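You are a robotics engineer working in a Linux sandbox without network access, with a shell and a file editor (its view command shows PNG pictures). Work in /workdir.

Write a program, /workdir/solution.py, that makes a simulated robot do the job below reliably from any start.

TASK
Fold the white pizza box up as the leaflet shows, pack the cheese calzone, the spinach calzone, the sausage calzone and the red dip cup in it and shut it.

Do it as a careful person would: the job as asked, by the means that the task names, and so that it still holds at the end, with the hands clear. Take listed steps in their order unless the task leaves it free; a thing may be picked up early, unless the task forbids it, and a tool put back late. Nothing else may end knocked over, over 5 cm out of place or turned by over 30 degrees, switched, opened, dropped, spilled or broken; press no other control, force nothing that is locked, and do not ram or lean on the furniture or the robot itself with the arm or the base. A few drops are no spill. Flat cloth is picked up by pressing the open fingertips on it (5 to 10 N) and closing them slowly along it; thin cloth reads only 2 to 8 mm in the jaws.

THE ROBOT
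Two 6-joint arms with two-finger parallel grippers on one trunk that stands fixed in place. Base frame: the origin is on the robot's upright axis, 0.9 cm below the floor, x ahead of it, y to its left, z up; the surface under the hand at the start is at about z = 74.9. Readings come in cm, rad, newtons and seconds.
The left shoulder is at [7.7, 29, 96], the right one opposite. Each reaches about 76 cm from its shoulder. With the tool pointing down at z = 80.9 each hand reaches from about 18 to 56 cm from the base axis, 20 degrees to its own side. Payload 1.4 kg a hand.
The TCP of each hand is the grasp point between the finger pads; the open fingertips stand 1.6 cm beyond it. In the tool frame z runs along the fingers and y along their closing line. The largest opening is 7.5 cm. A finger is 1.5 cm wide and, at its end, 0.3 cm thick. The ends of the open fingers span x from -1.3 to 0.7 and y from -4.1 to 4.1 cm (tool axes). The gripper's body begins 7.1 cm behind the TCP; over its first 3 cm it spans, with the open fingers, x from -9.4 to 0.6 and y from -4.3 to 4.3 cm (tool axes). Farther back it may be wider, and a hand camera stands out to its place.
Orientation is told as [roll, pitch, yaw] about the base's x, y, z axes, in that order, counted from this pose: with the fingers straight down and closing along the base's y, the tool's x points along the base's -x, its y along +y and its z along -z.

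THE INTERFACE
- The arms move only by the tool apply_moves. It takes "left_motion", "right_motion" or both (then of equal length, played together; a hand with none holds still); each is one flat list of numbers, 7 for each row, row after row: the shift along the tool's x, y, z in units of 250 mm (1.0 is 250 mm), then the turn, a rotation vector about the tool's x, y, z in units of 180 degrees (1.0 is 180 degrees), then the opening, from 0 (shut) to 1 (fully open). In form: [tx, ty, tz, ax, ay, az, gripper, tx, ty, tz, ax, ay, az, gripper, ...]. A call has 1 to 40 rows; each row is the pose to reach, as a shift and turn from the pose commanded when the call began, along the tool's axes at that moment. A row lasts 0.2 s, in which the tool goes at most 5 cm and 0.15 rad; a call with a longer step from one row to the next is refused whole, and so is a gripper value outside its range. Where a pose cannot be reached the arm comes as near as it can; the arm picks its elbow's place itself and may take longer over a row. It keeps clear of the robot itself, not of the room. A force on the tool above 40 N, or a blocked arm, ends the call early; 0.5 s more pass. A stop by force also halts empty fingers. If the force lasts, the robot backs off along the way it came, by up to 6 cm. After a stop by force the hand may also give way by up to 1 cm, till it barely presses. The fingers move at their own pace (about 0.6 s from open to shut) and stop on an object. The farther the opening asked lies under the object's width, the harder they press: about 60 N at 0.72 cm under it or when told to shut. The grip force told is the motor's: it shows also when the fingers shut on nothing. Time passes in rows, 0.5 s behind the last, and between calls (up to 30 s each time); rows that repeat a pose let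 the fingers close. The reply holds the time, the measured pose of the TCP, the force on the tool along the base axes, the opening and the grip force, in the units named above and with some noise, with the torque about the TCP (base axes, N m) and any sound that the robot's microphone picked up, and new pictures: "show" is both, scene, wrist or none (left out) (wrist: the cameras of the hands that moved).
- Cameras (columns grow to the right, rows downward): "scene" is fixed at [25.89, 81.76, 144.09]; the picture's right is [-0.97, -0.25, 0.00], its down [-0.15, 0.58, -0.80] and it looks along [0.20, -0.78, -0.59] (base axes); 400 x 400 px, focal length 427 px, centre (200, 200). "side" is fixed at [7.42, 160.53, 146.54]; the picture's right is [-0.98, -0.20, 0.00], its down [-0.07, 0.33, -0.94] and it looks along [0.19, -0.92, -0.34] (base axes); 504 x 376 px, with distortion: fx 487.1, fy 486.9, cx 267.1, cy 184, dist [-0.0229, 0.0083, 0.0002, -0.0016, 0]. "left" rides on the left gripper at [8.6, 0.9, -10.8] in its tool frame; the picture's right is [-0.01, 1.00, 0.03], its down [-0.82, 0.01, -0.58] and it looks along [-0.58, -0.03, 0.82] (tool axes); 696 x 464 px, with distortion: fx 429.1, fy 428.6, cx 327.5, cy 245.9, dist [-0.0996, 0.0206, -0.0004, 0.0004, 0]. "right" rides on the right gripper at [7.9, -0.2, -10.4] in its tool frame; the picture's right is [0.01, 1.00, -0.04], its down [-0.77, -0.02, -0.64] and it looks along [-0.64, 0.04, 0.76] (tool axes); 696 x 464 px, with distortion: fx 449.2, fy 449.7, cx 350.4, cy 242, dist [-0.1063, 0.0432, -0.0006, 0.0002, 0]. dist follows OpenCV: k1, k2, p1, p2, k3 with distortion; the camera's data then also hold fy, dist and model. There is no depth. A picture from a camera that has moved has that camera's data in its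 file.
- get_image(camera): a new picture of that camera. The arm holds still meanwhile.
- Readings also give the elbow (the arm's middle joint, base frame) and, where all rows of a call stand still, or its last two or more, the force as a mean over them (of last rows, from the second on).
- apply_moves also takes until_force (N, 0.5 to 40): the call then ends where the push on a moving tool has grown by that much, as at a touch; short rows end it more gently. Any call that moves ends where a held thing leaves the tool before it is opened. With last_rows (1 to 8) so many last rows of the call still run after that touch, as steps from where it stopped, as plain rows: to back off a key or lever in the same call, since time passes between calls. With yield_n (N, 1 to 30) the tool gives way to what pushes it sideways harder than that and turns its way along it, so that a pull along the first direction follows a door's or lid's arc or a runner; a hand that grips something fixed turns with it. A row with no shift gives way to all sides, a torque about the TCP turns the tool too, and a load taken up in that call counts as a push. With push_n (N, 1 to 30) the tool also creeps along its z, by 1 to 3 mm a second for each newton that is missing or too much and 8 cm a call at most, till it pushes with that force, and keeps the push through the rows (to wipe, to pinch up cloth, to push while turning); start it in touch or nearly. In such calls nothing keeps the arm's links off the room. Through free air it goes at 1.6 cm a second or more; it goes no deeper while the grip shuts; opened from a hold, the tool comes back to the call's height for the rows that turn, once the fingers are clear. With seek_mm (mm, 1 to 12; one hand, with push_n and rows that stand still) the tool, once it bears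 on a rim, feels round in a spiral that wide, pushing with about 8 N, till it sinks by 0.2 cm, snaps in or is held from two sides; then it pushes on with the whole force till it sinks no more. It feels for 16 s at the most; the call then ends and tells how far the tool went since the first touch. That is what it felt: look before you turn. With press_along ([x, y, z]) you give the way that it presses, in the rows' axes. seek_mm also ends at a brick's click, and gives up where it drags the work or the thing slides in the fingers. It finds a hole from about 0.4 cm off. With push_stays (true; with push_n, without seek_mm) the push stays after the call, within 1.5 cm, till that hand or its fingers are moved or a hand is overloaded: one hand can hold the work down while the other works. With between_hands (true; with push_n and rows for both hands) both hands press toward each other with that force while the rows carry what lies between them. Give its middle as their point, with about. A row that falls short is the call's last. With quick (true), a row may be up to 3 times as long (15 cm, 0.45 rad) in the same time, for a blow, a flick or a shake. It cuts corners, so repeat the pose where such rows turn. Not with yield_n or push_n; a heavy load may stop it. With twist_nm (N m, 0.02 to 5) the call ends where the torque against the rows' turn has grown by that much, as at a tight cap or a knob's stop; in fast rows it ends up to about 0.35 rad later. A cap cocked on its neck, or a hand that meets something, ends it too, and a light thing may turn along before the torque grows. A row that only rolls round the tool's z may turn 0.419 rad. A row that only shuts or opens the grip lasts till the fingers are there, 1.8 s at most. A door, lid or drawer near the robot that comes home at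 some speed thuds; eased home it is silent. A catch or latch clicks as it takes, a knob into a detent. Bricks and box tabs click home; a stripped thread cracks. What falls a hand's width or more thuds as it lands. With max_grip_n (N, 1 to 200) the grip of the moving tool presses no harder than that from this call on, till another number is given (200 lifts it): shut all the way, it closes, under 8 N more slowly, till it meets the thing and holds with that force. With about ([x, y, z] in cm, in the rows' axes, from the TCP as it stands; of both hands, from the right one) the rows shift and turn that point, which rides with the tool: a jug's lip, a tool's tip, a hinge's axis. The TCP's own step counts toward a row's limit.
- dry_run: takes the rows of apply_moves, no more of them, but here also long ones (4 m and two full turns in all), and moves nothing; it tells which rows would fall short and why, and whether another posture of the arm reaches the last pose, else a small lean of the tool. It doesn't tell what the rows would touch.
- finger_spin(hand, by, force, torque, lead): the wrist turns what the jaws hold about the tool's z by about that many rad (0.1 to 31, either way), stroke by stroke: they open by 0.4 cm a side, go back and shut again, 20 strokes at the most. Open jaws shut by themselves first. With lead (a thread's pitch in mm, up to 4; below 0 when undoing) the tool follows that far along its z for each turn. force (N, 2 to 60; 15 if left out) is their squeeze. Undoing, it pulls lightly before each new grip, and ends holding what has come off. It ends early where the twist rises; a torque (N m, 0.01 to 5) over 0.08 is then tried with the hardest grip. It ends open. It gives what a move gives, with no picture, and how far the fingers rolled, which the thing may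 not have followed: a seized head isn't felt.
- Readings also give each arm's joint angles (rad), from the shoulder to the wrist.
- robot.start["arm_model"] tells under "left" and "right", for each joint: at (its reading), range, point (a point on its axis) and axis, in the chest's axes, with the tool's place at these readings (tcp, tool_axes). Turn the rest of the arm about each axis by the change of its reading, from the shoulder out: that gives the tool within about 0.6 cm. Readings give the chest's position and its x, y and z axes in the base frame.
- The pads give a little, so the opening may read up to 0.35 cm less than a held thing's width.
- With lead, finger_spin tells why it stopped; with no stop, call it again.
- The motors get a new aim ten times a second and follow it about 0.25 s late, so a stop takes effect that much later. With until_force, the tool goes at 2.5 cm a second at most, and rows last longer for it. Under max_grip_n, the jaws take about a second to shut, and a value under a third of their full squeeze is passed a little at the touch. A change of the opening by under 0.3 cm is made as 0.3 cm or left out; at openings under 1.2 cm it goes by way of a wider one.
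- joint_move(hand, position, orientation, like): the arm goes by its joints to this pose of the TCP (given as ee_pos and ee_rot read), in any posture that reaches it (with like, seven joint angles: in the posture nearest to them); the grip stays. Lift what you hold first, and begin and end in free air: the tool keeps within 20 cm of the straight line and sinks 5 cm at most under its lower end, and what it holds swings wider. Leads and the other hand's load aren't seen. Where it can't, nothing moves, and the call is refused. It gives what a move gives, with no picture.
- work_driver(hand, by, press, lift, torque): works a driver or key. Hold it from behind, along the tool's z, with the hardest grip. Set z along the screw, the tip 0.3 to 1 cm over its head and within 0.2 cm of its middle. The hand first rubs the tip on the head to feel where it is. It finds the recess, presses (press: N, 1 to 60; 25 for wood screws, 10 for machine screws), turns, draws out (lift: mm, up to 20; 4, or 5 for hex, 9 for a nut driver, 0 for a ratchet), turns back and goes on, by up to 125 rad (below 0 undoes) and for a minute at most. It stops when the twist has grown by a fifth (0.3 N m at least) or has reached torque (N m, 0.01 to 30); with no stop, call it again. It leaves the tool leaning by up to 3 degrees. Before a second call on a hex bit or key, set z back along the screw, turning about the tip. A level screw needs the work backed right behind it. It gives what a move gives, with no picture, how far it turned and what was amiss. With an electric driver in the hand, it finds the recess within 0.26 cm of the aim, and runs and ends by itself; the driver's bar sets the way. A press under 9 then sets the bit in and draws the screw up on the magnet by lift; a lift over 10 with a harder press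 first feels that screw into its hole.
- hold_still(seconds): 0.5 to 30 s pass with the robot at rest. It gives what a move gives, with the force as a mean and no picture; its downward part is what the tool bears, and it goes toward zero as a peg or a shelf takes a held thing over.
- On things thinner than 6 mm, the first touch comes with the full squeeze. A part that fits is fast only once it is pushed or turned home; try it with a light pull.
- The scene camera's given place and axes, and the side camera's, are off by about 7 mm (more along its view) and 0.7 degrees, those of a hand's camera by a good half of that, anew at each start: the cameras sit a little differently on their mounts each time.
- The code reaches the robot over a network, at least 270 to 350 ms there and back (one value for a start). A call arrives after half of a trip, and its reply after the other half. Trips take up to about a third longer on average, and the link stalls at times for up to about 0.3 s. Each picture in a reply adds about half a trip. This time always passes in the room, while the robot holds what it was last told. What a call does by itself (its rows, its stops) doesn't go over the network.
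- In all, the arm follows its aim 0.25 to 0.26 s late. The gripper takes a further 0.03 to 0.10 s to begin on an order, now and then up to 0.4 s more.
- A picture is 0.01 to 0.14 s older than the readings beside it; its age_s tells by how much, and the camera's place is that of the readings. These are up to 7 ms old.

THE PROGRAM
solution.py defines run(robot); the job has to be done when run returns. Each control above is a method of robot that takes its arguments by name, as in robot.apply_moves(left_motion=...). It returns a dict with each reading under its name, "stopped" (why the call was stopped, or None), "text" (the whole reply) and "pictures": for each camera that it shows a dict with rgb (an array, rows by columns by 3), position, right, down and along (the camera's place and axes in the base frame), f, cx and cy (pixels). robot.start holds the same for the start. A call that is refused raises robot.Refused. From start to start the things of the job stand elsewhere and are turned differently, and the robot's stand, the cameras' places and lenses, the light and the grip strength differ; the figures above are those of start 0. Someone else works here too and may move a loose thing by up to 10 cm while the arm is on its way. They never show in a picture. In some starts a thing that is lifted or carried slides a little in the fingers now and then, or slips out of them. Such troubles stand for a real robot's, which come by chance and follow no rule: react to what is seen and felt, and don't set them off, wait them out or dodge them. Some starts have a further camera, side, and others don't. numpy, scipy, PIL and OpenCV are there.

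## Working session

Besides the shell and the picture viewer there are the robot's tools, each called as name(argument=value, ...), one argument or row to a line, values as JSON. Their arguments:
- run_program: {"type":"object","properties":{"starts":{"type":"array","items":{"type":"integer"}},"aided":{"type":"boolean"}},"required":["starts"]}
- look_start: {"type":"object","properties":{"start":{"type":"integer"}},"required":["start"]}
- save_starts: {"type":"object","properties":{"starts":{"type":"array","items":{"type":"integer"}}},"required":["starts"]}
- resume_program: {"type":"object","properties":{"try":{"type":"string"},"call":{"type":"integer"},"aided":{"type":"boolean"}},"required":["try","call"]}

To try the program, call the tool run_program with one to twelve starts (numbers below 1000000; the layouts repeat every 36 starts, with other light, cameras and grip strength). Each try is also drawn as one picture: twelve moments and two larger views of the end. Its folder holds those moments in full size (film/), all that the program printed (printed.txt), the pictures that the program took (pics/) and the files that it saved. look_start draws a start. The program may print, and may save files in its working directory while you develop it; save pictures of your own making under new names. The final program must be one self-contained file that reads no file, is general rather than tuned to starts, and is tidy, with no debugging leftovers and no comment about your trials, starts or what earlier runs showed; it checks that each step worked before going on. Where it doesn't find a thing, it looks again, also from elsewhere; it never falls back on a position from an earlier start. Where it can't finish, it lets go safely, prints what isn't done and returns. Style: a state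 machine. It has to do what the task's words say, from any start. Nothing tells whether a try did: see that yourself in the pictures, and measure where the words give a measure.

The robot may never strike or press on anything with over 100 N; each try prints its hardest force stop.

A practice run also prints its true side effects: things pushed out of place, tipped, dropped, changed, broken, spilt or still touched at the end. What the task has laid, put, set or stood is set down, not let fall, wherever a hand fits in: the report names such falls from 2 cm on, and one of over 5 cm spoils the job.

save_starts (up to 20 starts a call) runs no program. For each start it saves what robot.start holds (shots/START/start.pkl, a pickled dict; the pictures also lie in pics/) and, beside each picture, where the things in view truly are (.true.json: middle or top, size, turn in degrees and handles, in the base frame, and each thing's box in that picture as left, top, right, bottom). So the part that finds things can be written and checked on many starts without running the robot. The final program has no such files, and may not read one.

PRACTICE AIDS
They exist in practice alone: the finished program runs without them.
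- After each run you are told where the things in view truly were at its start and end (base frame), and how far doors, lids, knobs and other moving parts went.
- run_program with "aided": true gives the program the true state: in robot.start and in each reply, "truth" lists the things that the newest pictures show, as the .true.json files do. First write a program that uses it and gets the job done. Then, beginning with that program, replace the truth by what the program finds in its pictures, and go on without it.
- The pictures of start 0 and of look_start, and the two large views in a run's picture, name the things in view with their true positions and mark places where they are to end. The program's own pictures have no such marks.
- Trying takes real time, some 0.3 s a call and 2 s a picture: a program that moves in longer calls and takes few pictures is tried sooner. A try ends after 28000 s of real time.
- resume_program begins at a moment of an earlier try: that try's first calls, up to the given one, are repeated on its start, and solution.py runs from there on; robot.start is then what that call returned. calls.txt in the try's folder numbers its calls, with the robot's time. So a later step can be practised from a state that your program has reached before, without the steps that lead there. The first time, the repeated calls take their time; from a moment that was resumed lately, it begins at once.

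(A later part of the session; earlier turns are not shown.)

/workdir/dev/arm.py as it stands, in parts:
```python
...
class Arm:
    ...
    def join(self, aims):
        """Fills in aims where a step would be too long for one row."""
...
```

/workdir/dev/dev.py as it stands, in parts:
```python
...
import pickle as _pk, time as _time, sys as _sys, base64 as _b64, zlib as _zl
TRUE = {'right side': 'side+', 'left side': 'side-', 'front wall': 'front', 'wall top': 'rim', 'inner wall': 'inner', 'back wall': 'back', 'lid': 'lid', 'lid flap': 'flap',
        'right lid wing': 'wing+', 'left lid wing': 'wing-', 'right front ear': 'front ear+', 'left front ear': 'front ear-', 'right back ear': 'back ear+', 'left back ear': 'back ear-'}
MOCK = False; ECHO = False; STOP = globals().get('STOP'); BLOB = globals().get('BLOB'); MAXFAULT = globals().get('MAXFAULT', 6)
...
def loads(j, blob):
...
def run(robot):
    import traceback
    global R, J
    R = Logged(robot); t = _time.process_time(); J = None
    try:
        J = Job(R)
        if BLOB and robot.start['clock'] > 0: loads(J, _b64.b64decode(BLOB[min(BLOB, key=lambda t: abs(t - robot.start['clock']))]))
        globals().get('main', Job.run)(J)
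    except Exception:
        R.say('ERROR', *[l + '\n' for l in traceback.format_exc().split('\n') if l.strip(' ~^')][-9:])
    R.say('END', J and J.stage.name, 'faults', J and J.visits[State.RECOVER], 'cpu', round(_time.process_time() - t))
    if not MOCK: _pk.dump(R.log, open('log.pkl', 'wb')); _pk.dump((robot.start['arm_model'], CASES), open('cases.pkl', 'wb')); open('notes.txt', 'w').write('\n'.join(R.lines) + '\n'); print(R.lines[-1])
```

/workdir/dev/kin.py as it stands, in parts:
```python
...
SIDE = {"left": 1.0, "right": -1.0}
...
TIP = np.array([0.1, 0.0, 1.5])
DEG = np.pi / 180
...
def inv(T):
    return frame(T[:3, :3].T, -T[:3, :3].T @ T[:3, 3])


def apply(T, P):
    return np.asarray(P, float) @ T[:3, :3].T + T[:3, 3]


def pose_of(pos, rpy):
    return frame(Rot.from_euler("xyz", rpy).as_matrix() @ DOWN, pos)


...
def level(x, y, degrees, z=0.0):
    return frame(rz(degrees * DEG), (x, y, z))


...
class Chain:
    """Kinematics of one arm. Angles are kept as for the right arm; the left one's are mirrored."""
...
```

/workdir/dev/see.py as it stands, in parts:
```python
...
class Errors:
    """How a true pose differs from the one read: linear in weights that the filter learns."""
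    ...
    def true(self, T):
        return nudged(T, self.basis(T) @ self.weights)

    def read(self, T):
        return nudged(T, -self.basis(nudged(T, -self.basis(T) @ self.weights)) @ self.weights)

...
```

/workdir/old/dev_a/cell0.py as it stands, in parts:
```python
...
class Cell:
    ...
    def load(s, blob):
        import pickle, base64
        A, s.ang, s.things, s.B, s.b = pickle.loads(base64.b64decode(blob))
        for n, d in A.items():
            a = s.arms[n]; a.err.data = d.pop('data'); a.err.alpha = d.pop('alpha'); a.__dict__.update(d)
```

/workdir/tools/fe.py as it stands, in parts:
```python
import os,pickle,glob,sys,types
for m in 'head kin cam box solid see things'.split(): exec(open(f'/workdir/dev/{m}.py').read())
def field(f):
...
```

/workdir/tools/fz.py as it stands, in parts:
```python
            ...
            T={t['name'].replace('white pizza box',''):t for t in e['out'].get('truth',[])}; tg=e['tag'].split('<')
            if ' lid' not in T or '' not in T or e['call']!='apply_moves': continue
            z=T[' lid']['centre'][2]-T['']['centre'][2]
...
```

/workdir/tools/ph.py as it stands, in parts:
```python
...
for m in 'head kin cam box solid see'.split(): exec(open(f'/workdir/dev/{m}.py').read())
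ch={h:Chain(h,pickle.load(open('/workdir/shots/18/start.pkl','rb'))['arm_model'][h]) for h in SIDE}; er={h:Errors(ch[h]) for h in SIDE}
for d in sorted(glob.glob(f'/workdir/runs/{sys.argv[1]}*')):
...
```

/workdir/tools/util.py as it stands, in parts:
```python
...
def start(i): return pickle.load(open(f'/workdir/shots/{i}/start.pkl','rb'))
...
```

```bash
cd /workdir && cp -r dev old/dev_093 && ./ln 093 'FAULT|MISS|Shut|flap [lr]' 175; cat tools/tk.py
```

```text
== 093_start398
[441] 427 Pinch flap r(20,-1,0,36)  v0.65 ^43 flap=18(20) | 41.5 14.7 174 e-0.2,0.2,1
[464] 441 Sweep flap r(0,-1,0,-20) l(0,18,15,315,180) v0.93 m0.1 sw78/5 sw119/2 ^120 flap=68(69) | 41.4 14.8 174 e-0.1,0.1,1
[635] 591 ShutLid lid r(20,-1,0,10) l(-10,1) v0.83 ^94 back=88(87) lid=94(94) flap=86(66) w+=90(89) w-=96(98) be+=90(99) be-=87(99) | 42.0 13.9 176 e-0.3,0.1,0
== 093_start399
[423] 409 Pinch flap r(10,-1,-4,46)  v0.84 ^22 flap=22(24) | 42.8 15.1 177 e0.7,0.5,1
[448] 423 Sweep flap r(0,-1,0,-20) l(0,18,15,315,180) v0.93 m-0.2 sw79/6 sw119/3 ^135 flap=76(76) | 42.8 15.3 178 e0.7,0.3,0
[640] 597 ShutLid lid r(30,-1,0,11.5) l(0,1) v0.83 ^94 back=88(87) lid=94(95) flap=86(70) w+=90(91) w-=94(97) be+=90(98) be-=90(88) | 43.6 15.4 180 e0.5,0.5,0
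[676] 645 ShutLid lid r(20,-1,-4,10) l(-10,1) v0.73 ^94 back=88(87) lid=92(93) flap=88(69) w+=90(87) w-=94(97) be+=90(-60) be-=90(95) | 44.2 16.0 179 e0.4,0.4,0
== 093_start400
[405] 388 Pinch flap r(0,-1,-4,36)  v0.73 ^41 flap=16(18) | 45.0 20.8 176 e-0.4,0.8,-0
[430] 405 Sweep flap r(0,-1,0,-20) l(0,18,15,315,180) v0.93 m-0.0 sw76/5 sw119/2 ^140 flap=80(80) | 45.0 21.0 176 e-0.4,0.5,0
[440] 430 Move flap r(0,-1,0,1)  v1.00 ^80 flap=72(77) | 45.3 20.4 175 e-0.4,1.0,1
[523]   hover calzone MISS shown 1.00 off 2.82 score 0.51
[656] 619 ShutLid lid r(0,-1,0,11.5) l(-10,1) v0.91 ^93 back=88(87) lid=91(92) flap=89(75) w+=90(90) w-=94(94) be+=90(99) be-=90(97) | 39.4 7.8 178 e-0.4,0.2,0
[693] 661 ShutLid lid r(10,-1,0,10) l(10,1) v0.81 ^94 back=88(87) lid=91(92) flap=89(73) w+=90(92) w-=94(94) be+=90(26) be-=90(103) | 39.5 7.7 178 e-0.5,0.2,0
== 093_start401
[486] 473 Pinch flap r(0,-1,-4,46)  v0.94 ^46 flap=21(21) | 42.5 15.3 177 e0.5,-0.1,0
[510] 486 Sweep flap r(0,-1,0,-20) l(0,18,15,315,180) v0.93 m-0.3 sw76/6 sw116/2 ^137 flap=76(77) | 42.7 15.4 177 e0.3,-0.2,0
[610] 603 Move flap r(0,-1,0,1)  v1.00 ^76 flap=73(77) | 41.9 15.0 178 e0.9,0.2,-1
[668] 630 ShutLid lid r(30,-1,0,11.5) l(-10,1) v0.83 ^94 back=88(86) lid=94(94) flap=86(69) w+=89(92) w-=92(94) be+=90(96) be-=88(97) | 43.1 14.6 180 e0.2,-0.2,0
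== 093_start403
[386] 370 Pinch flap r(0,-1,-4,46)  v0.90 ^49 flap=24(25) | 43.1 14.7 177 e-0.0,0.1,-0
[411] 386 Sweep flap r(0,-1,0,-20) l(0,18,15,315,180) v0.93 m-0.1 sw79/6 sw117/3 ^122 flap=68(69) | 42.9 14.7 178 e0.2,0.1,-1
[583] 546 ShutLid lid r(30,-1,0,11.5) l(-10,1) v0.83 ^94 back=88(86) lid=94(95) flap=86(65) w+=90(94) w-=94(97) be+=90(96) be-=87(95) | 43.7 14.7 179 e-0.1,-0.4,-1
== 093_start405
[424] 409 Pinch flap r(10,-1,-4,46)  v0.84 ^51 flap=23(22) | 45.4 15.1 176 e0.2,0.2,1
[450] 424 Sweep flap r(0,-1,0,-20) l(0,18,15,315,180) v0.93 m-0.3 sw81/7 sw108/2 ^122 flap=68(69) | 45.4 15.2 176 e0.2,0.1,1
[638] 557 ShutLid lid r(30,-1,0,11.5) l(-10,1) v0.83 ^88 back=83(84) lid=61(60) flap=24(41) w+=90(89) w-=99(102) be+=89(86) be-=86(86) | 45.5 13.3 178 e0.4,-0.2,-0
[679] 638 ShutLid lid r(20,-1,-4,10) l(-10,1) v0.73 ^93 back=84(86) lid=66(65) flap=-7(39) w+=90(89) w-=98(102) be+=89(86) be-=89(81) | 46.1 12.0 173 e0.3,0.3,-0
[714] 679 ShutLid lid r(30,-1,-4,13) l(-10,1) v0.68 ^94 back=84(85) lid=68(68) flap=-16(38) w+=90(88) w-=98(102) be+=89(86) be-=89(80) | 46.4 11.0 171 e0.2,0.4,0
[717] 714 ShutLid lid r(20,-1,0,10) l(-10,1) v0.61 ^68 back=84(85) lid=68(68) flap=-16(38) w+=90(88) w-=98(102) be+=89(86) be-=89(80) | 46.4 11.0 171 e0.2,0.4,0
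[717] FAULT SHUT the box has moved
[772] 740 ShutLid lid r(10,-1,0,11.5) l(10,1) v0.68 ^93 back=84(84) lid=68(69) flap=-17(103) w+=90(87) w-=98(102) be+=89(91) be-=89(79) | 43.9 7.0 181 e0.1,0.2,1
[803] 772 ShutLid lid r(0,-1,-4,13) l(-10,1) v0.66 ^94 back=84(84) lid=68(69) flap=-17(97) w+=90(88) w-=98(102) be+=89(91) be-=89(79) | 43.9 6.6 181 e0.1,0.2,0
== 093_start406
[434] 420 Pinch flap r(0,-1,-4,46)  v0.94 ^48 flap=23(25) | 43.1 15.2 177 e0.3,0.1,-0
[458] 434 Sweep flap r(10,-1,0,-20) l(0,18,15,315,180) v0.93 m-0.0 sw83/6 sw113/2 ^115 flap=64(65) | 43.0 15.6 178 e0.4,-0.3,-1
[643] 596 ShutLid lid r(30,-1,0,11.5) l(-10,1) v0.83 ^94 back=88(87) lid=94(95) flap=86(64) w+=90(87) w-=100(98) be+=90(92) be-=90(96) | 43.3 15.2 179 e0.4,-0.4,-0
== 093_start407
[447] 431 Pinch flap r(20,-1,0,36)  v0.65 ^40 flap=16(18) | 42.1 23.9 177 e1.4,-0.3,-1
[470] 447 Sweep flap r(0,-1,0,-20) l(0,18,15,315,180) v0.93 m0.0 sw76/5 sw119/2 ^136 flap=78(85) | 41.8 23.3 177 e1.7,0.3,-1
[477] 470 Move flap r(0,-1,0,1)  v1.00 ^78 flap=72(70) | 41.9 23.8 177 e1.5,-0.6,-1
[490] FAULT PACK left arm: stopped in row 17 (left hand): the held thing left the tool; the commanded pose is now the measured 
[641] 604 ShutLid lid r(0,-1,0,13) l(-30,1) v0.25 ^93 back=88(86) lid=91(92) flap=88(76) w+=90(98) w-=99(99) be+=90(14) be-=90(96) | 39.0 6.8 177 e1.2,-0.4,-0
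[669] 641 ShutLid lid r(10,-1,0,11.5) l(10,1) v0.85 ^91 back=88(86) lid=91(92) flap=88(76) w+=90(98) w-=99(99) be+=90(79) be-=90(98) | 39.0 6.8 177 e1.2,-0.5,-0
== 093_start408
[485] 471 Pinch flap r(10,-1,-4,46)  v0.84 ^48 flap=22(26) | 46.3 16.1 172 e0.0,0.8,1
[511] 485 Sweep flap r(0,-1,0,-20) l(0,18,15,315,180) v0.93 m-0.3 sw77/7 sw117/3 ^123 flap=69(72) | 46.1 16.3 173 e0.2,0.6,0
[708] 635 ShutLid lid r(0,-1,0,11.5) l(-10,1) v0.91 ^88 back=83(94) lid=61(47) flap=28(56) w+=89(89) w-=89(88) be+=89(93) be-=89(89) | 39.1 4.9 178 e0.0,0.3,0
[750] 708 ShutLid lid r(10,-1,0,10) l(10,1) v0.81 ^94 back=84(90) lid=66(51) flap=-8(45) w+=89(85) w-=89(88) be+=89(86) be-=89(95) | 39.2 3.7 175 e-0.0,0.3,-0
[779] 750 ShutLid lid r(10,-1,4,13) l(-30,1) v0.74 ^94 back=84(84) lid=67(63) flap=-8(38) w+=89(88) w-=89(88) be+=89(86) be-=90(98) | 39.5 2.0 179 e0.1,0.1,-0
[809] 779 ShutLid lid r(-10,-1,-4,11.5) l(-10,1) v0.74 ^93 back=84(84) lid=67(67) flap=-8(21) w+=89(88) w-=89(88) be+=89(86) be-=89(98) | 39.3 0.0 178 e0.1,0.5,-0
[838] 809 ShutLid lid r(0,-1,-4,13) l(-10,1) v0.66 ^92 back=84(84) lid=67(68) flap=-8(9) w+=89(86) w-=89(88) be+=89(86) be-=89(98) | 39.4 -1.7 177 e-0.1,0.6,0
== 093_start415
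[504] 487 Pinch flap r(20,-1,0,36)  v0.65 ^40 flap=17(19) | 47.6 23.9 176 e0.3,0.2,0
[527] 504 Sweep flap r(0,-1,0,-20) l(0,18,15,315,180) v0.93 m0.1 sw80/5 sw119/2 ^129 flap=73(73) | 47.6 24.1 176 e0.2,-0.0,-0
[633] FAULT PACK left arm: stopped in row 2 (left hand): the force on the tool passed its limit at 42 N (the readings are from 
[762] 726 ShutLid lid r(10,-1,0,11.5) l(0,1) v0.91 ^0 back=4(0) lid=-4(0) flap=58(62) w+=90(92) w-=87(85) be+=95(96) be-=90(90) | 42.0 7.1 178 e0.1,-0.1,0
[865] 814 ShutLid lid r(0,-1,0,10) l(-10,1) v0.85 ^94 back=90(88) lid=92(93) flap=88(55) w+=90(89) w-=88(67) be+=90(101) be-=90(100) | 42.3 6.9 178 e0.0,-0.2,-0
== 093_start424
[434] 420 Pinch flap r(0,-1,-4,46)  v0.94 ^46 flap=22(23) | 38.0 15.8 185 e0.6,0.0,-1
[457] 434 Sweep flap r(0,-1,0,-20) l(0,18,15,315,180) v0.93 m-0.3 sw76/5 sw109/2 ^116 flap=65(68) | 38.0 15.8 185 e0.6,-0.0,-1
[666] 604 ShutLid lid r(10,-1,0,11.5) l(-10,1) v0.89 ^88 back=83(87) lid=61(55) flap=30(56) w+=89(88) w-=99(99) be+=89(91) be-=90(90) | 39.7 3.0 186 e0.3,-0.6,0
[708] 666 ShutLid lid r(0,-1,0,10) l(-10,1) v0.85 ^93 back=84(84) lid=66(66) flap=-6(67) w+=89(88) w-=98(99) be+=89(91) be-=89(90) | 40.0 0.9 187 e0.3,-0.4,0
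[739] 708 ShutLid lid r(10,-1,4,13) l(-30,1) v0.74 ^93 back=84(84) lid=66(67) flap=-6(66) w+=89(88) w-=98(99) be+=89(91) be-=90(90) | 40.3 -0.5 190 e0.5,-0.5,-0
[768] 739 ShutLid lid r(20,-1,-4,11.5) l(-10,1) v0.70 ^93 back=84(85) lid=66(66) flap=-6(65) w+=89(87) w-=98(99) be+=89(91) be-=89(90) | 40.7 -2.1 189 e0.3,-0.3,0
[798] 768 ShutLid lid r(30,-1,4,13) l(-30,1) v0.61 ^93 back=84(84) lid=66(66) flap=-6(65) w+=89(88) w-=98(99) be+=89(91) be-=89(90) | 41.1 -3.3 193 e0.6,-0.4,0
== 093_start429
[319] FAULT FLAPS right arm: stopped in row 18 (right hand): the force on the tool passed its limit at 40 N (the readings are fr
[431] 416 Pinch flap r(10,-1,-4,46)  v0.84 ^47 flap=21(22) | 42.6 14.9 178 e0.4,-0.2,0
[451] 431 Sweep flap r(30,-1,0,-20) l(0,18,30,270,90) v0.85 m0.9 sw84/2 sw119/2 ^109 flap=61(56) | 42.8 15.3 178 e0.2,-0.6,0
[470] 451 Sweep flap r(20,-1,0,-10) l(0,18,15,315,180) v0.79 m0.0 sw80/1 sw123/3 ^129 flap=74(71) | 42.9 15.0 178 e0.1,-0.3,0
[504] FAULT PACK left arm: stopped in row 9 (left hand): the held thing left the tool; the commanded pose is now the measured o
[653] 612 ShutLid lid r(30,-1,0,11.5) l(0,1) v0.63 ^92 back=90(90) lid=92(74) flap=89(73) w+=90(90) w-=96(97) be+=89(87) be-=86(85) | 43.3 15.5 177 e0.2,-2.0,2
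[653] FAULT SHUT left arm: stopped in row 2 (right hand): the force on the tool passed its limit at 151 N (the readings are fro
"""python3 tools/tk.py RUN: lid slope / flap angle along ShutLid"""
import pickle,glob,sys,re,numpy as np
for d in sorted(glob.glob(f'/workdir/runs/{sys.argv[1]}*')):
    L=pickle.load(open(d+'/log.pkl','rb'))
    for line in [l for l in open(d+'/notes.txt') if 'ShutLid' in l][:int(sys.argv[2]) if len(sys.argv)>2 else 1]:
        m=re.match(r'\[(\d+)\] (\d+) ShutLid lid (\S+ \S+)',line); out=[]; on=0; b0=None
        for e in L:
            if not int(m[2])<e['n']<=int(m[1]): continue
            T={t['name'].replace('white pizza box',''):t for t in e['out'].get('truth',[])}; tg=e['tag'].split('<')
            if ' lid' not in T or ' back wall' not in T or 'view' in tg or 'park' in tg: continue
            a=T[' lid']['now']+T[' back wall']['now']; on=on or a>135; b0=b0 if b0 is not None else np.array(T['']['centre'])
            if on and ('follow' in tg or 'tuck' in tg or 'bear' in tg): out.append(f"{'F' if 'follow' in tg else 'B' if 'bear' in tg else 't'}{a:.0f}/{T[' back wall']['now']:.0f}/{T.get(' lid flap',{}).get('now',-1):.0f}"); mv=np.linalg.norm(np.array(T['']['centre'])-b0)
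        print(d.split('start')[-1],m[3],' '.join(out),f'mv{mv:.1f}' if out else '')
```

```bash
cd /workdir && python3 tools/tk.py 093 | cut -c1-420; python3 tools/lg.py 093_start429 638 653 back lid flap | cut -c1-150
```

```text
398 r(20,-1,0,10) l(-10,1) F149/90/68 t151/90/68 t151/90/68 t151/90/68 F165/90/68 t165/90/68 t162/90/68 t159/89/112 F161/90/112 t161/90/113 F162/90/113 t171/87/112 F175/87/90 t175/87/90 F182/88/86 F182/89/87 F182/90/89 B182/90/89 F182/88/86 mv1.7
399 r(30,-1,0,11.5) l(0,1) F150/90/76 t151/90/76 t151/90/76 t151/90/76 F166/90/76 t164/90/76 t166/86/109 F170/87/111 F182/88/86 t182/88/86 F182/90/88 F182/90/89 F182/90/89 B182/90/89 F182/88/86 mv0.7
400 r(0,-1,0,11.5) l(-10,1) F153/90/72 t153/90/72 t153/90/72 mv0.3
401 r(30,-1,0,11.5) l(-10,1) F147/90/76 t148/90/76 t148/90/76 t162/90/76 t164/90/76 t179/88/88 F182/90/89 mv1.9
403 r(30,-1,0,11.5) l(-10,1) F150/90/68 t151/90/68 t151/90/68 F165/90/68 t163/90/68 mv0.3
405 r(30,-1,0,11.5) l(-10,1) F150/90/68 t151/90/68 t151/90/68 mv0.4
406 r(30,-1,0,11.5) l(-10,1) F146/90/65 t148/90/65 t148/90/65 t148/90/65 mv0.8
407 r(0,-1,0,13) l(-30,1)  
408 r(0,-1,0,11.5) l(-10,1) F149/90/69 t149/90/69 t149/90/69 mv0.0
415 r(10,-1,0,11.5) l(0,1)  
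424 r(10,-1,0,11.5) l(-10,1) F148/90/66 t148/90/66 t148/90/66 mv0.0
429 r(30,-1,0,11.5) l(0,1) F147/90/74 t148/90/74 t148/90/74 t148/90/74 mv0.6
638 r line<follow -0.1,0.1,8.4 F 4,8,7 w0.0 g40 box -0.3,1.5 1  90 81 89 
639 l line<tuck 0.5,-8.5,7.4 F 2,-2,2 w0.0 g42 box -0.3,1.5 1  90 81 89 
640 r line<follow -0.1,-0.3,8.4 F 4,6,7 w0.0 g40 box -0.3,1.5 1  90 77 94 
641 l line<tuck 0.4,-8.6,7.3 F 0,-2,1 w0.0 g42 box -0.3,1.5 1  90 77 94 
642 r line<follow 0.0,-0.4,8.3 F 2,2,18 w0.0 g40 box -0.3,1.5 1  90 77 94 
643 l line<tuck 0.3,-8.6,7.3 F 2,-4,3 w0.0 g41 box -0.3,1.5 1  90 77 94 
644 r line<follow -0.1,-0.3,8.2 F 4,5,19 w0.0 g40 box -0.3,1.5 1  90 77 94 
645 l line<tuck 0.3,-8.6,7.2 F 2,-4,3 w0.0 g42 box -0.3,1.5 1  90 77 94 
646 r line<follow -0.0,-0.3,8.1 F 5,8,17 w0.0 g40 box -0.3,1.5 1  90 77 94 
647 l line<tuck 0.2,-8.6,7.1 F -2,-6,3 w0.0 g42 box -0.3,1.5 1  90 77 94 
648 r line<follow -0.1,-0.2,8.0 F 7,8,21 w0.0 g40 box -0.3,1.5 1  90 77 94 
649 l line<tuck 0.2,-8.6,6.9 F 0,-6,3 w0.0 g42 box -0.3,1.5 1  90 77 94 
650 r line<follow 0.1,-0.3,8.0 F 5,9,21 w0.0 g40 box -0.3,1.5 1  90 77 95 
651 l line<tuck 0.2,-8.6,6.9 F 0,-5,3 w0.0 g42 box -0.3,1.5 1  90 77 95 
652 r line<follow 0.0,-0.1,7.8 F 5,5,24 w0.0 g40 box -0.3,1.5 1  90 77 95 
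653 l line<tuck 0.3,-8.0,6.6 F 2,1,0 w0.0 g42 box -0.2,1.8 1  90 92 89 stopped in row 2 (right hand): the force on the tool passed its limit 
```

```bash
cd /workdir && python3 tools/lg.py 093_start405 571 590 back lid flap | cut -c1-150;  python3 tools/lg.py 093_start408 651 668 back lid flap | cut -c1-150; python3 tools/lg.py 093_start424 618 634 back lid flap | cut -c1-150
```

```text
571 l line<work -0.6,-11.3,4.0 F -5,-3,-2 w0.0 g36 box -0.3,-0.4 2  90 11 68 
573 r line<follow -0.6,0.7,11.2 F 4,5,2 w0.0 g37 box -0.3,-0.4 2  90 60 68 
574 l line<feel_wall -0.8,-10.9,4.0 F -6,-5,-1 w0.0 g36 box -0.3,-0.1 2  90 60 68 
575 l line<tuck -0.6,-14.5,7.5 F -1,1,-2 w0.0 g36 box -0.3,-0.1 2  90 60 68 
577 r line<follow -0.5,-0.3,8.4 F 5,7,0 w0.0 g37 box -0.3,-0.1 2  90 75 68 
578 r settle<tuck -0.5,-0.2,8.6 F -6,-6,1 w0.0 g37 box -0.3,-0.1 2  90 75 68 
579 r settle<tuck -0.4,-0.3,8.7 F -5,-7,0 w0.0 g38 box -0.3,-0.1 2  90 75 68 
580 l line<tuck -0.6,-8.3,7.4 F -6,-5,-1 w0.0 g36 box -0.4,1.2 2  90 80 88 
581 r line<follow -0.3,-0.4,8.4 F 6,8,8 w0.0 g37 box -0.4,1.2 2  90 80 88 
582 l line<tuck -0.5,-8.3,7.3 F 1,-2,2 w0.0 g37 box -0.4,1.2 2  90 80 88 
583 r line<follow -0.4,-0.6,8.4 F 7,11,9 w0.0 g37 box -0.4,1.2 2  90 79 90 
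584 l line<tuck -0.5,-8.3,7.3 F 0,-4,2 w0.0 g36 box -0.4,1.2 2  90 79 90 
585 r line<follow -0.3,-0.6,8.2 F 1,3,17 w0.0 g37 box -0.4,1.2 2  90 79 90 
586 l line<tuck -0.5,-8.3,7.2 F 1,-4,2 w0.0 g37 box -0.4,1.2 2  90 79 90 
587 r line<follow -0.3,-0.5,8.2 F 7,9,15 w0.0 g37 box -0.4,1.2 2  90 79 90 
588 l line<tuck -0.5,-8.3,7.2 F 0,-6,2 w0.0 g36 box -0.4,1.2 2  90 79 90 
589 r line<follow -0.4,-0.4,7.9 F 2,3,22 w0.0 g37 box -0.4,1.2 2  90 81 89 
590 l line<tuck -0.8,-8.3,6.9 F 1,-7,3 w0.0 g36 box -0.4,1.2 2  90 81 89 
651 l line<feel_wall -0.4,-11.1,3.9 F -4,-4,-2 w0.0 g44 box 0.0,-0.1 -0  90 59 69 
652 l line<tuck -0.3,-14.7,7.6 F -0,0,-3 w0.0 g46 box 0.0,-0.1 -0  90 59 69 
654 r line<follow 0.8,-0.5,9.0 F 7,6,0 w0.0 g46 box 0.0,-0.1 -0  90 72 69 
655 l line<tuck -0.1,-8.5,8.2 F -5,-3,-0 w0.0 g45 box 0.1,1.1 -0  90 79 90 
656 r line<follow 0.7,-0.4,8.4 F 5,5,5 w0.0 g46 box 0.1,1.1 -0  90 81 89 
657 l line<tuck 0.1,-8.6,7.4 F 2,-2,1 w0.0 g45 box 0.1,1.1 -0  90 81 89 
658 r line<follow 0.8,-0.4,8.3 F 5,7,6 w0.0 g46 box 0.1,1.1 -0  90 81 89 
659 l line<tuck 0.0,-8.6,7.4 F 0,-2,3 w0.0 g45 box 0.1,1.1 -0  90 81 89 
660 r line<follow 0.8,-0.4,8.3 F 3,6,11 w0.0 g46 box 0.1,1.1 -0  90 81 89 
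661 l line<tuck -0.0,-8.6,7.3 F 0,-4,2 w0.0 g45 box 0.1,1.1 -0  90 81 89 
662 r line<follow 0.7,-0.4,8.2 F 1,5,15 w0.0 g46 box 0.1,1.1 -0  90 81 89 
663 l line<tuck -0.2,-8.5,7.3 F 1,-3,3 w0.0 g45 box 0.1,1.1 -0  90 81 89 
664 r line<follow 0.8,-0.4,8.2 F -1,2,17 w0.0 g46 box 0.1,1.1 -0  90 81 89 
665 l line<tuck -0.3,-8.5,7.3 F -0,-5,4 w0.0 g45 box 0.1,1.1 -0  90 81 89 
666 r line<follow 0.8,-0.3,8.1 F 0,4,20 w0.0 g46 box 0.1,1.1 -0  90 81 89 
667 l line<tuck -0.3,-8.5,7.2 F 1,-5,4 w0.0 g45 box 0.1,1.1 -0  90 81 89 
668 r line<follow 0.8,-0.4,8.1 F 4,6,21 w0.0 g46 box 0.1,1.1 -0  90 81 89 
618 l go<work -0.2,-14.7,7.8 F -0,-0,2 w0.0 g44 box 0.0,0.0 0  90 11 66 
619 l line<work -0.5,-11.2,4.3 F -1,-1,3 w0.0 g44 box 0.0,0.0 0  90 11 66 
621 r line<follow -0.6,0.8,12.0 F 4,3,1 w0.0 g41 box 0.0,0.0 0  90 58 66 
622 l line<feel_wall -0.5,-10.8,4.0 F 0,-2,2 w0.0 g45 box 0.0,0.0 0  90 58 66 
623 l line<tuck -0.3,-14.6,7.6 F 0,0,-4 w0.0 g44 box 0.0,0.0 0  90 58 66 
625 r line<follow -0.6,-0.3,9.5 F 6,4,0 w0.0 g41 box 0.0,0.0 0  90 70 66 
626 r settle<tuck -0.6,-0.3,9.2 F 6,4,0 w0.0 g40 box 0.0,0.0 0  90 72 66 
627 l line<tuck 0.1,-9.2,7.1 F 3,-4,-1 w0.0 g44 box 0.0,0.0 0  90 72 98 
628 r line<follow -0.6,-0.1,9.1 F 1,3,9 w0.0 g40 box 0.0,0.0 0  90 72 98 
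629 l line<tuck 0.0,-9.2,6.8 F 4,-5,-1 w0.0 g44 box 0.0,0.0 0  90 73 98 
630 r line<follow -0.6,-0.1,8.9 F -0,1,12 w0.0 g40 box 0.0,0.0 0  90 74 97 
631 l line<tuck 0.0,-9.3,6.4 F 2,-4,-2 w0.0 g45 box 0.0,0.0 0  90 75 97 
632 r line<follow -0.6,0.0,8.5 F 4,5,12 w0.0 g40 box 0.0,0.0 0  90 78 92 
633 l line<tuck 0.1,-9.7,5.7 F -0,-2,-0 w0.0 g44 box 0.0,0.0 0  90 79 90 
634 r line<follow -0.6,-0.1,8.3 F 5,5,10 w0.0 g40 box 0.0,0.0 0  90 79 90 
```

```bash
cd /workdir && cat > tools/fl.py <<'P'
"""flap's free edge (y,z) in the true box frame along calls a..b"""
import pickle,glob,sys,numpy as np
for m in 'head kin cam box'.split(): exec(open(f'/workdir/dev/{m}.py').read())
L=pickle.load(open(sorted(glob.glob(f'/workdir/runs/{sys.argv[1]}*'))[0]+'/log.pkl','rb'))
for e in L:
    if int(sys.argv[2])<=e['n']<=int(sys.argv[3]):
        T={t['name'].replace('white pizza box','').strip():t for t in e['out'].get('truth',[])}
        if '' not in T: continue
        B=inv(level(*T['']['centre'][:2],T['']['yaw'],T['']['centre'][2]))
        print(e['n'],e['tag'].split('<')[1][:5],'t',T['']['tilt'],*[f"{n[:5]} {T[n]['now']:.1f}{apply(B,T[n]['centre'])[1:].round(1)}" for n in ('back wall','lid','lid flap','front wall','wall top','inner wall') if n in T],*[f"{T[n]['now']:.0f}" for n in ('right lid wing','left lid wing') if n in T])
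P
python3 tools/fl.py 093_start408 654 690 | cut -c1-200; sed -n 1,40p dev/box.py
```

```text
654 follo t 0 lid 72.5[0.9 8.3] lid f 68.6[-10.2   9.6] front 89.5[-10.7   2.7] wall  81.3[-10.4   5.4] inner 97.9[-10.    2.8] 89 89
655 tuck t 0 lid 79.0[1.1 7.9] lid f 90.3[-9.2  8.3] front 89.5[-10.7   2.7] wall  81.3[-10.4   5.4] inner 97.9[-10.    2.8] 89 89
656 follo t 0 lid 80.8[1.1 7.6] lid f 88.9[-9.3  7.6] front 89.5[-10.7   2.7] wall  81.3[-10.3   5.4] inner 97.9[-10.    2.8] 89 89
657 tuck t 0 lid 80.8[1.1 7.6] lid f 88.9[-9.3  7.6] front 89.5[-10.7   2.7] wall  81.3[-10.3   5.4] inner 97.9[-10.    2.8] 89 89
658 follo t 0 lid 80.8[1.1 7.6] lid f 88.9[-9.3  7.6] front 89.5[-10.7   2.7] wall  81.3[-10.3   5.4] inner 97.9[-10.    2.8] 89 89
659 tuck t 0 lid 80.8[1.1 7.6] lid f 88.9[-9.3  7.6] front 89.5[-10.7   2.7] wall  81.3[-10.3   5.4] inner 97.9[-10.    2.8] 89 89
660 follo t 0 lid 80.8[1.1 7.6] lid f 88.9[-9.3  7.6] front 89.5[-10.7   2.7] wall  81.3[-10.3   5.4] inner 97.9[-10.    2.8] 89 89
661 tuck t 0 lid 80.8[1.1 7.6] lid f 88.9[-9.3  7.6] front 89.5[-10.7   2.7] wall  81.3[-10.3   5.4] inner 97.9[-10.    2.8] 89 89
662 follo t 0 lid 80.9[1.1 7.6] lid f 88.9[-9.3  7.6] front 89.5[-10.7   2.7] wall  81.3[-10.3   5.4] inner 97.9[-10.    2.8] 89 89
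663 tuck t 0 lid 80.9[1.1 7.6] lid f 88.9[-9.3  7.6] front 89.5[-10.7   2.7] wall  81.3[-10.3   5.4] inner 97.9[-10.    2.8] 89 89
664 follo t 0 lid 80.9[1.1 7.6] lid f 88.9[-9.3  7.6] front 89.5[-10.7   2.7] wall  81.3[-10.3   5.4] inner 97.9[-10.    2.8] 89 89
665 tuck t 0 lid 80.9[1.1 7.6] lid f 88.9[-9.3  7.6] front 89.5[-10.7   2.7] wall  81.3[-10.3   5.4] inner 97.9[-10.    2.8] 89 89
666 follo t 0 lid 80.9[1.1 7.6] lid f 89.0[-9.3  7.6] front 89.5[-10.7   2.7] wall  81.3[-10.3   5.4] inner 97.9[-10.    2.8] 89 89
667 tuck t 0 lid 80.9[1.1 7.6] lid f 89.0[-9.3  7.6] front 89.5[-10.7   2.7] wall  81.3[-10.3   5.4] inner 97.9[-10.    2.8] 89 89
668 follo t 0 lid 80.9[1.1 7.6] lid f 89.0[-9.3  7.6] front 89.5[-10.7   2.7] wall  81.3[-10.3   5.4] inner 97.9[-10.    2.8] 89 89
669 tuck t 0 lid 80.9[1.1 7.6] lid f 89.1[-9.3  7.6] front 89.5[-10.7   2.7] wall  81.3[-10.3   5.4] inner 97.9[-10.    2.8] 89 89
670 follo t 0 lid 80.9[1.1 7.6] lid f 89.1[-9.3  7.6] front 89.5[-10.7   2.7] wall  81.3[-10.3   5.4] inner 97.9[-10.    2.8] 89 89
671 tuck t 0 lid 80.9[1.1 7.6] lid f 89.1[-9.3  7.6] front 89.5[-10.7   2.7] wall  81.3[-10.3   5.4] inner 97.9[-10.    2.8] 89 89
672 follo t 0 lid 80.9[1.1 7.6] lid f 89.1[-9.3  7.6] front 89.5[-10.7   2.7] wall  81.3[-10.3   5.4] inner 97.9[-10.    2.8] 89 89
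673 tuck t 0 lid 80.9[1.1 7.6] lid f 89.1[-9.3  7.6] front 89.5[-10.7   2.7] wall  81.3[-10.3   5.4] inner 97.9[-10.    2.8] 89 89
674 follo t 0 lid 80.9[1.1 7.6] lid f 89.2[-9.3  7.6] front 89.5[-10.7   2.7] wall  81.3[-10.3   5.4] inner 97.9[-10.    2.8] 89 89
675 follo t 0 lid 77.0[1.3 8.3] lid f 88.8[-9.1  9.1] front 89.5[-10.7   2.7] wall  81.3[-10.4   5.4] inner 97.9[-10.    2.8] 89 89
676 tuck t 0 lid 72.2[1.6 9.2] lid f 69.5[-9.2 11.4] front 89.5[-10.7   2.7] wall  81.3[-10.4   5.4] inner 97.9[-10.    2.8] 89 89
677 tuck t 0 lid 72.2[1.6 9.2] lid f 69.5[-9.2 11.4] front 89.5[-10.7   2.7] wall  81.3[-10.4   5.4] inner 97.9[-10.    2.8] 89 89
678  t 0 lid 72.2[1.6 9.2] lid f 69.5[-9.2 11.4] front 89.5[-10.7   2.7] wall  81.3[-10.4   5.4] inner 97.9[-10.    2.8] 89 89
679 follo t 0 lid 78.7[1.  7.8] lid f 69.4[-10.1   8.4] front 89.5[-10.7   2.7] wall  81.3[-10.4   5.4] inner 97.9[-10.    2.8] 89 89
680 tuck t 0 lid 80.1[1.1 7.7] lid f 81.2[-9.6  8. ] front 89.5[-10.7   2.7] wall  81.3[-10.3   5.4] inner 97.9[-9.9  2.8] 89 89
681 follo t 0 lid 80.8[1.1 7.6] lid f 80.6[-9.6  7.7] front 89.5[-10.7   2.7] wall  81.2[-10.3   5.4] inner 97.9[-9.9  2.8] 89 89
682 tuck t 0 lid 80.9[1.1 7.6] lid f 80.5[-9.6  7.7] front 89.5[-10.7   2.7] wall  81.2[-10.3   5.4] inner 97.9[-9.9  2.8] 89 89
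683 follo t 0 lid 80.9[1.1 7.6] lid f 80.3[-9.6  7.7] front 89.5[-10.7   2.7] wall  81.2[-10.3   5.4] inner 97.9[-9.9  2.8] 89 89
684 tuck t 0 lid 80.9[1.1 7.6] lid f 80.2[-9.7  7.7] front 89.5[-10.7   2.7] wall  81.2[-10.3   5.4] inner 97.9[-9.9  2.8] 89 89
685 follo t 0 lid 80.9[1.1 7.5] lid f 80.0[-9.7  7.7] front 89.5[-10.7   2.7] wall  81.2[-10.3   5.4] inner 97.9[-9.9  2.8] 89 89
686 tuck t 0 lid 80.9[1.1 7.5] lid f 79.9[-9.7  7.7] front 89.5[-10.7   2.7] wall  81.2[-10.3   5.4] inner 97.9[-9.9  2.8] 89 89
687 follo t 0 lid 81.0[1.1 7.5] lid f 79.6[-9.7  7.7] front 89.5[-10.7   2.7] wall  81.2[-10.3   5.4] inner 97.9[-9.9  2.8] 89 89
688 tuck t 0 lid 81.0[1.1 7.5] lid f 79.4[-9.7  7.7] front 89.5[-10.7   2.7] wall  81.2[-10.3   5.4] inner 97.9[-9.9  2.8] 89 89
689 follo t 0 lid 81.0[1.1 7.5] lid f 79.1[-9.7  7.7] front 89.5[-10.7   2.7] wall  81.2[-10.3   5.4] inner 97.9[-9.9  2.8] 89 89
690 tuck t 0 lid 81.0[1.1 7.5] lid f 78.9[-9.7  7.7] front 89.5[-10.7   2.7] wall  81.2[-10.3   5.4] inner 97.9[-9.9  2.8] 89 89
CARD = 0.28


def both(half):
    """An outline that is symmetric in x, from its half at x > 0 (listed by rising y)."""
    return half + [(-x, y) for x, y in half[::-1]]


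def _panels():
    """name: (parent, point on the crease, crease axis, outline), all on the flat blank."""
    P = {
        "base": (None, (0, 0), (1, 0), both([(10.16, -10.66), (10.16, 10.66)])),
        "front": ("base", (0, -10.66), (-1, 0), both([(10.3, -15.97), (10.3, -10.66)])),
        "rim": ("front", (0, -15.97), (-1, 0), both([(10.0, -16.65), (10.0, -15.97)])),
        "inner": ("rim", (0, -16.65), (-1, 0), both([(4.0, -21.92), (4.15, -22.2), (7.25, -22.2),
                                                     (7.4, -21.92), (9.7, -21.92), (9.95, -16.65)])),
        "back": ("base", (0, 10.66), (1, 0), both([(10.16, 10.66), (10.16, 15.96)])),
        "lid": ("back", (0, 15.96), (1, 0), both([(9.7, 15.96), (9.7, 36.26)])),
        "flap": ("lid", (0, 36.26), (1, 0), both([(9.15, 36.26), (7.95, 40.72)])),
    }
    side = [(10.16, -10.32), (15.48, -10.32), (15.48, 10.32), (10.16, 10.32)]
    ear = [(10.45, 10.32), (15.28, 10.32), (15.28, 14.35), (14.25, 16.3), (10.45, 16.3)]
    wing = [(9.7, 16.7), (10.6, 16.85), (11.5, 17.35), (12.4, 18.3), (13.25, 19.6), (14.12, 21.45),
            (14.12, 33.9), (9.7, 35.45)]
    for s, tag in ((1, "+"), (-1, "-")):
        P["side" + tag] = ("base", (10.16 * s, 0), (0, -s), [(x * s, y) for x, y in side][::s])
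        P["wing" + tag] = ("lid", (9.7 * s, 0), (0, -s), [(x * s, y) for x, y in wing][::s])
        for e, end in ((1, "back ear"), (-1, "front ear")):
            P[end + tag] = ("side" + tag, (0, 10.32 * e), (e, 0), [(x * s, y * e) for x, y in ear][::s * e])
    return {n: (a, np.r_[p, 0.0], np.r_[d, 0.0], np.array(o)) for n, (a, p, d, o) in P.items()}


PANELS = _panels()
SLOTS = [np.array([(3.8, -10.25), (7.4, -10.25), (7.4, -9.8), (3.8, -9.8)]) - (dx, 0) for dx in (0, 11.2)]


LATCHED = {"front": 89.5, "rim": 86, "inner": 94, "side+": 89, "side-": 89, "front ear+": 90, "front ear-": 90}
SHUT = {"back": 87, "lid": 91}
```

```bash
cd /workdir && grep -n "SLOTS" dev/*.py | cut -c1-120; cat > tools/tq.py <<'P'
"""per first ShutLid tuck: helper tip (y,z), box slide, flap edge (y,z), flap angle"""
import pickle,glob,sys,re,zlib,numpy as np
for m in 'head kin cam box solid see'.split(): exec(open(f'/workdir/dev/{m}.py').read())
ch={h:Chain(h,pickle.load(open('/workdir/shots/18/start.pkl','rb'))['arm_model'][h]) for h in SIDE}; er={h:Errors(ch[h]) for h in SIDE}
for d in sorted(g for p in sys.argv[2:] for g in glob.glob(f'/workdir/runs/{p}*')):
    try: L=pickle.load(open(d+'/log.pkl','rb'))
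    except Exception: continue
    out=[]; b0=None
    for e in L:
        tg=e['tag'].split('<'); o=e['out']
        if 'state' in e:
            if out: break
            st=e['state']
        T={t['name'].replace('white pizza box','').strip():t for t in o.get('truth',[])}
        if 'tuck' not in tg or e['call']!='apply_moves' or '' not in T or 'lid flap' not in T or 'lid' not in T or 'settle' in tg: continue
        b=level(*T['']['centre'][:2],T['']['yaw'],T['']['centre'][2]); b0=b if b0 is None else b0
        A,E,K=pickle.loads(zlib.decompress(st))[:3]; h=[k[:-7] for k in e['kw'] if 'motion' in k][0]; er[h].weights=E[h]
        tip=apply(inv(b)@er[h].true(pose_of(o[h+'_ee_pos'],o[h+'_ee_rot']))@A[h]['offset'],TIP)
        c,l=(apply(inv(b),T[n]['centre']) for n in ('lid flap','lid')); 
        back=min(np.arange(60,91,.5),key=lambda a:np.hypot(10.66+5.3*np.cos(a*DEG)+10.15*np.cos((a+T['lid']['now'])*DEG)-l[1],5.3*np.sin(a*DEG)+10.15*np.sin((a+T['lid']['now'])*DEG)-l[2]))
        a=(back+T['lid']['now']+T['lid flap']['now'])*DEG
        out.append((f"F{o[h+'_contact_force'][2]:.0f}" if 'follow' in tg else f"t({tip[1]:.1f},{tip[2]:.1f})")+f"[{c[1]+2.2*np.cos(a):.1f},{c[2]+2.2*np.sin(a):.1f}]{T['lid flap']['now']:.0f}"+(f"s{(inv(b0)@b)[1,3]:.1f}" if abs((inv(b0)@b)[1,3])>0.25 else '')); b0=b
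    if out: print(d.split('/')[-1].replace('_start','_'),len(out),' '.join(out[1:int(sys.argv[1])]))
P
python3 tools/tq.py 8 090 092 093
```

```text
dev/box.py:34:SLOTS = [np.array([(3.8, -10.25), (7.4, -10.25), (7.4, -9.8), (3.8, -9.8)]) - (dx, 0) for dx in (0, 11.2)]
dev/pack.py:2:SLOTS = [(-3.0, -5.0, 0), (5.35, -2.6, 90), (2.7, 5.7, 180), (-5.35, 3.8, 270)]
dev/pack.py:24:    off = np.linalg.norm(np.array(SLOTS)[:, :2] - food.within(cell.B), axis=1)
dev/pack.py:39:                for k, (x, y, _) in enumerate(SLOTS) if k not in taken for turn in range(0, 360, 30)]
dev/pack.py:41:            for k, slot in enumerate(SLOTS) if k not in taken for flipped in (0, 1)]
dev/see.py:7:    for k, outline in [(k, PANELS[n][3]) for k, n in enumerate(NAMES)] + [(0, slot[::-1]) for slot in SLOTS
090_360 9 F7[-8.0,7.6]116s-0.3 t(-8.3,7.0)[-8.0,7.5]116 F7[-8.0,7.5]116 t(-7.9,7.0)[-7.8,7.4]120 F7[-7.2,6.0]128 t(-8.6,5.9)[-7.5,4.5]120 F4[-7.7,4.0]117
090_373 5 F4[-7.0,6.0]126 t(-8.5,6.7)[-7.8,4.8]116s0.4 F4[-8.5,3.1]107s0.4 t(-15.5,7.4)[-9.6,1.5]89s0.3
090_377 5 F4[-7.7,5.4]118 t(-8.6,6.5)[-8.1,4.6]113 F4[-8.1,3.5]112 t(-14.4,7.1)[-9.6,2.2]90
090_378 5 F4[-8.0,5.6]113 t(-9.4,6.7)[-8.3,4.9]109 F4[-8.3,4.1]110 t(-14.9,7.0)[-9.7,3.1]91
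090_380 11 F6[-8.0,7.6]116 t(-7.5,6.6)[-7.8,7.4]120 F9[-7.8,7.3]120 t(-7.8,6.2)[-7.8,7.2]120 F6[-7.6,6.9]124 t(-7.8,6.1)[-7.3,6.0]128 F5[-7.2,5.7]128
090_382 7 F4[-6.9,6.5]127 t(-8.0,7.6)[-7.1,6.1]126 F6[-6.9,5.5]128 t(-8.5,6.7)[-7.2,4.7]124 F5[-7.3,4.0]124 t(-14.7,7.2)[-9.6,1.1]89
090_383 18 F6[-7.9,7.6]117 t(-7.5,7.1)[-7.7,7.6]121 F10[-7.5,7.6]123 t(-7.0,6.9)[-7.2,7.4]128 F6[-7.2,7.4]128 t(-6.8,6.7)[-6.9,7.3]132 F8[-6.8,7.3]133
090_384 15 F7[-7.5,8.2]122 t(-7.0,7.4)[-7.1,8.2]126 F8[-7.1,7.9]129 t(-7.3,7.2)[-7.1,7.8]128 F6[-7.1,7.8]128 t(-7.1,7.3)[-7.1,7.8]129 F8[-6.7,7.2]134
090_385 18 F8[-5.0,6.6]79 t(-6.8,8.7)[-5.1,6.5]79 F8[-5.1,6.4]79 t(-6.6,8.7)[-5.1,6.4]79 F11[-5.4,6.2]79 t(-6.2,8.6)[-5.4,6.2]79 F10[-5.5,6.1]79
090_386 3 F2[-9.7,3.0]91 t(-17.0,7.1)[-9.7,3.0]91
092_361 9 F0[-10.8,8.5]78 t(-8.7,7.5)[-8.4,7.5]111 F6[-8.4,7.5]111 t(-8.7,7.3)[-8.4,7.4]111 F4[-7.8,4.8]116 t(-9.4,6.2)[-8.7,3.6]104s0.3 F3[-9.4,2.1]94
092_376 5 F1[-11.6,7.0]69 t(-8.7,7.7)[-8.7,6.4]104 F2[-9.6,3.1]91s0.6 t(-15.5,7.0)[-9.7,3.1]91
092_381 9 F0[-11.5,8.2]69 t(-8.6,7.6)[-8.9,7.6]105 F8[-9.0,7.5]104 t(-8.8,7.4)[-9.0,7.4]104 F10[-9.0,7.4]104 t(-8.6,7.3)[-8.9,7.2]105 F4[-9.7,2.8]90s0.7
092_387 9 F-0[-11.1,8.3]74 t(-8.7,7.4)[-8.8,7.9]106 F6[-8.7,7.6]106 t(-8.7,7.1)[-8.7,7.5]107 F6[-8.1,4.4]112 t(-9.2,6.2)[-8.3,3.6]109s0.3 F2[-9.6,1.1]88
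092_389 5 F-0[-11.3,5.9]75 t(-9.0,8.0)[-8.2,6.0]110 F2[-9.7,2.4]90s0.9 t(-16.7,7.2)[-9.7,2.4]90
092_391 5 F0[-11.2,5.7]76 t(-8.7,8.0)[-8.6,6.0]106s0.3 F2[-9.6,2.5]90s0.4 t(-15.5,7.0)[-9.6,2.5]90
092_392 5 F2[-11.1,7.8]76 t(-8.9,7.3)[-8.4,5.5]108 F3[-8.9,3.4]101 t(-15.4,6.7)[-9.6,1.9]89
092_394 5 F1[-11.1,8.5]74 t(-9.2,8.0)[-9.1,6.2]98s0.6 F2[-9.7,2.9]91s0.4 t(-15.5,7.0)[-9.7,2.9]91
092_395 7 F1[-11.4,6.6]72 t(-8.5,6.8)[-8.4,7.2]112 F3[-8.2,4.7]111 t(-9.3,5.5)[-8.7,3.9]104 F5[-8.9,2.7]100 t(-14.8,6.5)[-9.6,1.4]88
093_398 9 F1[-11.6,7.0]68 t(-8.2,7.7)[-8.2,8.0]112 F8[-8.4,7.6]112 t(-8.3,7.2)[-8.3,7.5]113 F12[-8.3,7.0]113 t(-8.9,6.6)[-8.1,4.3]112 F2[-9.6,2.5]90s0.8
093_399 7 F1[-11.1,6.4]76 t(-7.9,7.9)[-8.3,6.0]109 F4[-8.2,4.5]111s0.3 t(-8.9,6.9)[-9.6,2.8]90s0.3 F2[-9.7,0.3]86 t(-15.2,7.2)[-9.7,0.3]86
093_400 5 F0[-11.4,5.3]72 t(-8.5,7.6)[-8.5,5.8]107 F2[-9.7,2.2]90s0.3 t(-14.6,7.0)[-9.6,1.9]89
093_401 5 F0[-11.1,8.0]76 t(-9.2,7.6)[-9.3,5.5]97s0.8 F2[-9.6,1.7]89s0.4 t(-15.9,6.7)[-9.6,1.3]88
093_403 7 F1[-11.6,6.9]68 t(-8.3,8.4)[-8.1,6.6]112 F5[-8.7,4.7]105s0.4 t(-8.9,7.5)[-9.6,2.5]90s0.5 F3[-9.6,0.2]86 t(-15.6,7.6)[-9.6,0.2]86
093_405 47 F0[-11.7,6.7]68 t(-9.6,7.6)[-9.9,5.7]88s1.3 F8[-9.9,5.7]88 t(-9.6,7.4)[-9.9,5.7]88 F9[-9.9,5.7]90 t(-9.6,7.4)[-9.9,5.7]90 F17[-9.9,5.7]90
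093_406 13 F0[-11.6,9.4]65 t(-8.8,7.2)[-8.8,7.6]107 F7[-8.7,7.7]107 t(-8.6,7.1)[-8.6,7.6]108 F14[-8.8,6.6]106 t(-9.2,5.9)[-8.9,6.2]106 F7[-8.9,6.1]106
093_407 7 F1[-10.9,7.9]78 t(-8.8,8.2)[-8.1,7.2]112 F4[-8.4,5.5]109 t(-9.5,7.0)[-8.6,4.6]105s0.3 F3[-9.0,3.4]100 t(-15.7,6.8)[-9.6,2.7]90
093_408 43 F0[-11.6,7.9]69 t(-9.1,8.5)[-9.7,6.2]90s1.2 F5[-9.9,5.5]89 t(-9.2,7.7)[-9.9,5.5]89 F6[-9.9,5.5]89 t(-9.2,7.6)[-9.9,5.5]89 F11[-9.9,5.5]89
093_415 15 F1[-11.5,9.0]68 t(-9.0,7.2)[-9.1,7.7]102 F8[-9.1,7.8]102 t(-8.9,7.3)[-9.1,7.8]102 F12[-9.1,7.7]102 t(-8.9,6.9)[-9.0,7.4]103 F13[-9.1,7.0]103
093_424 29 F0[-11.6,8.8]66 t(-9.7,7.4)[-9.4,7.5]98 F9[-9.4,7.3]98 t(-9.7,7.1)[-9.3,7.2]98 F12[-9.4,7.0]97 t(-9.7,6.7)[-9.3,6.8]97 F12[-9.6,6.4]92
093_429 18 F0[-11.1,8.2]74 t(-9.8,8.2)[-9.9,5.8]88s1.4 F7[-9.9,5.4]89 t(-9.9,7.4)[-9.9,5.4]89 F7[-9.8,5.4]94 t(-10.1,7.4)[-9.8,5.4]94 F18[-9.8,5.4]94
```

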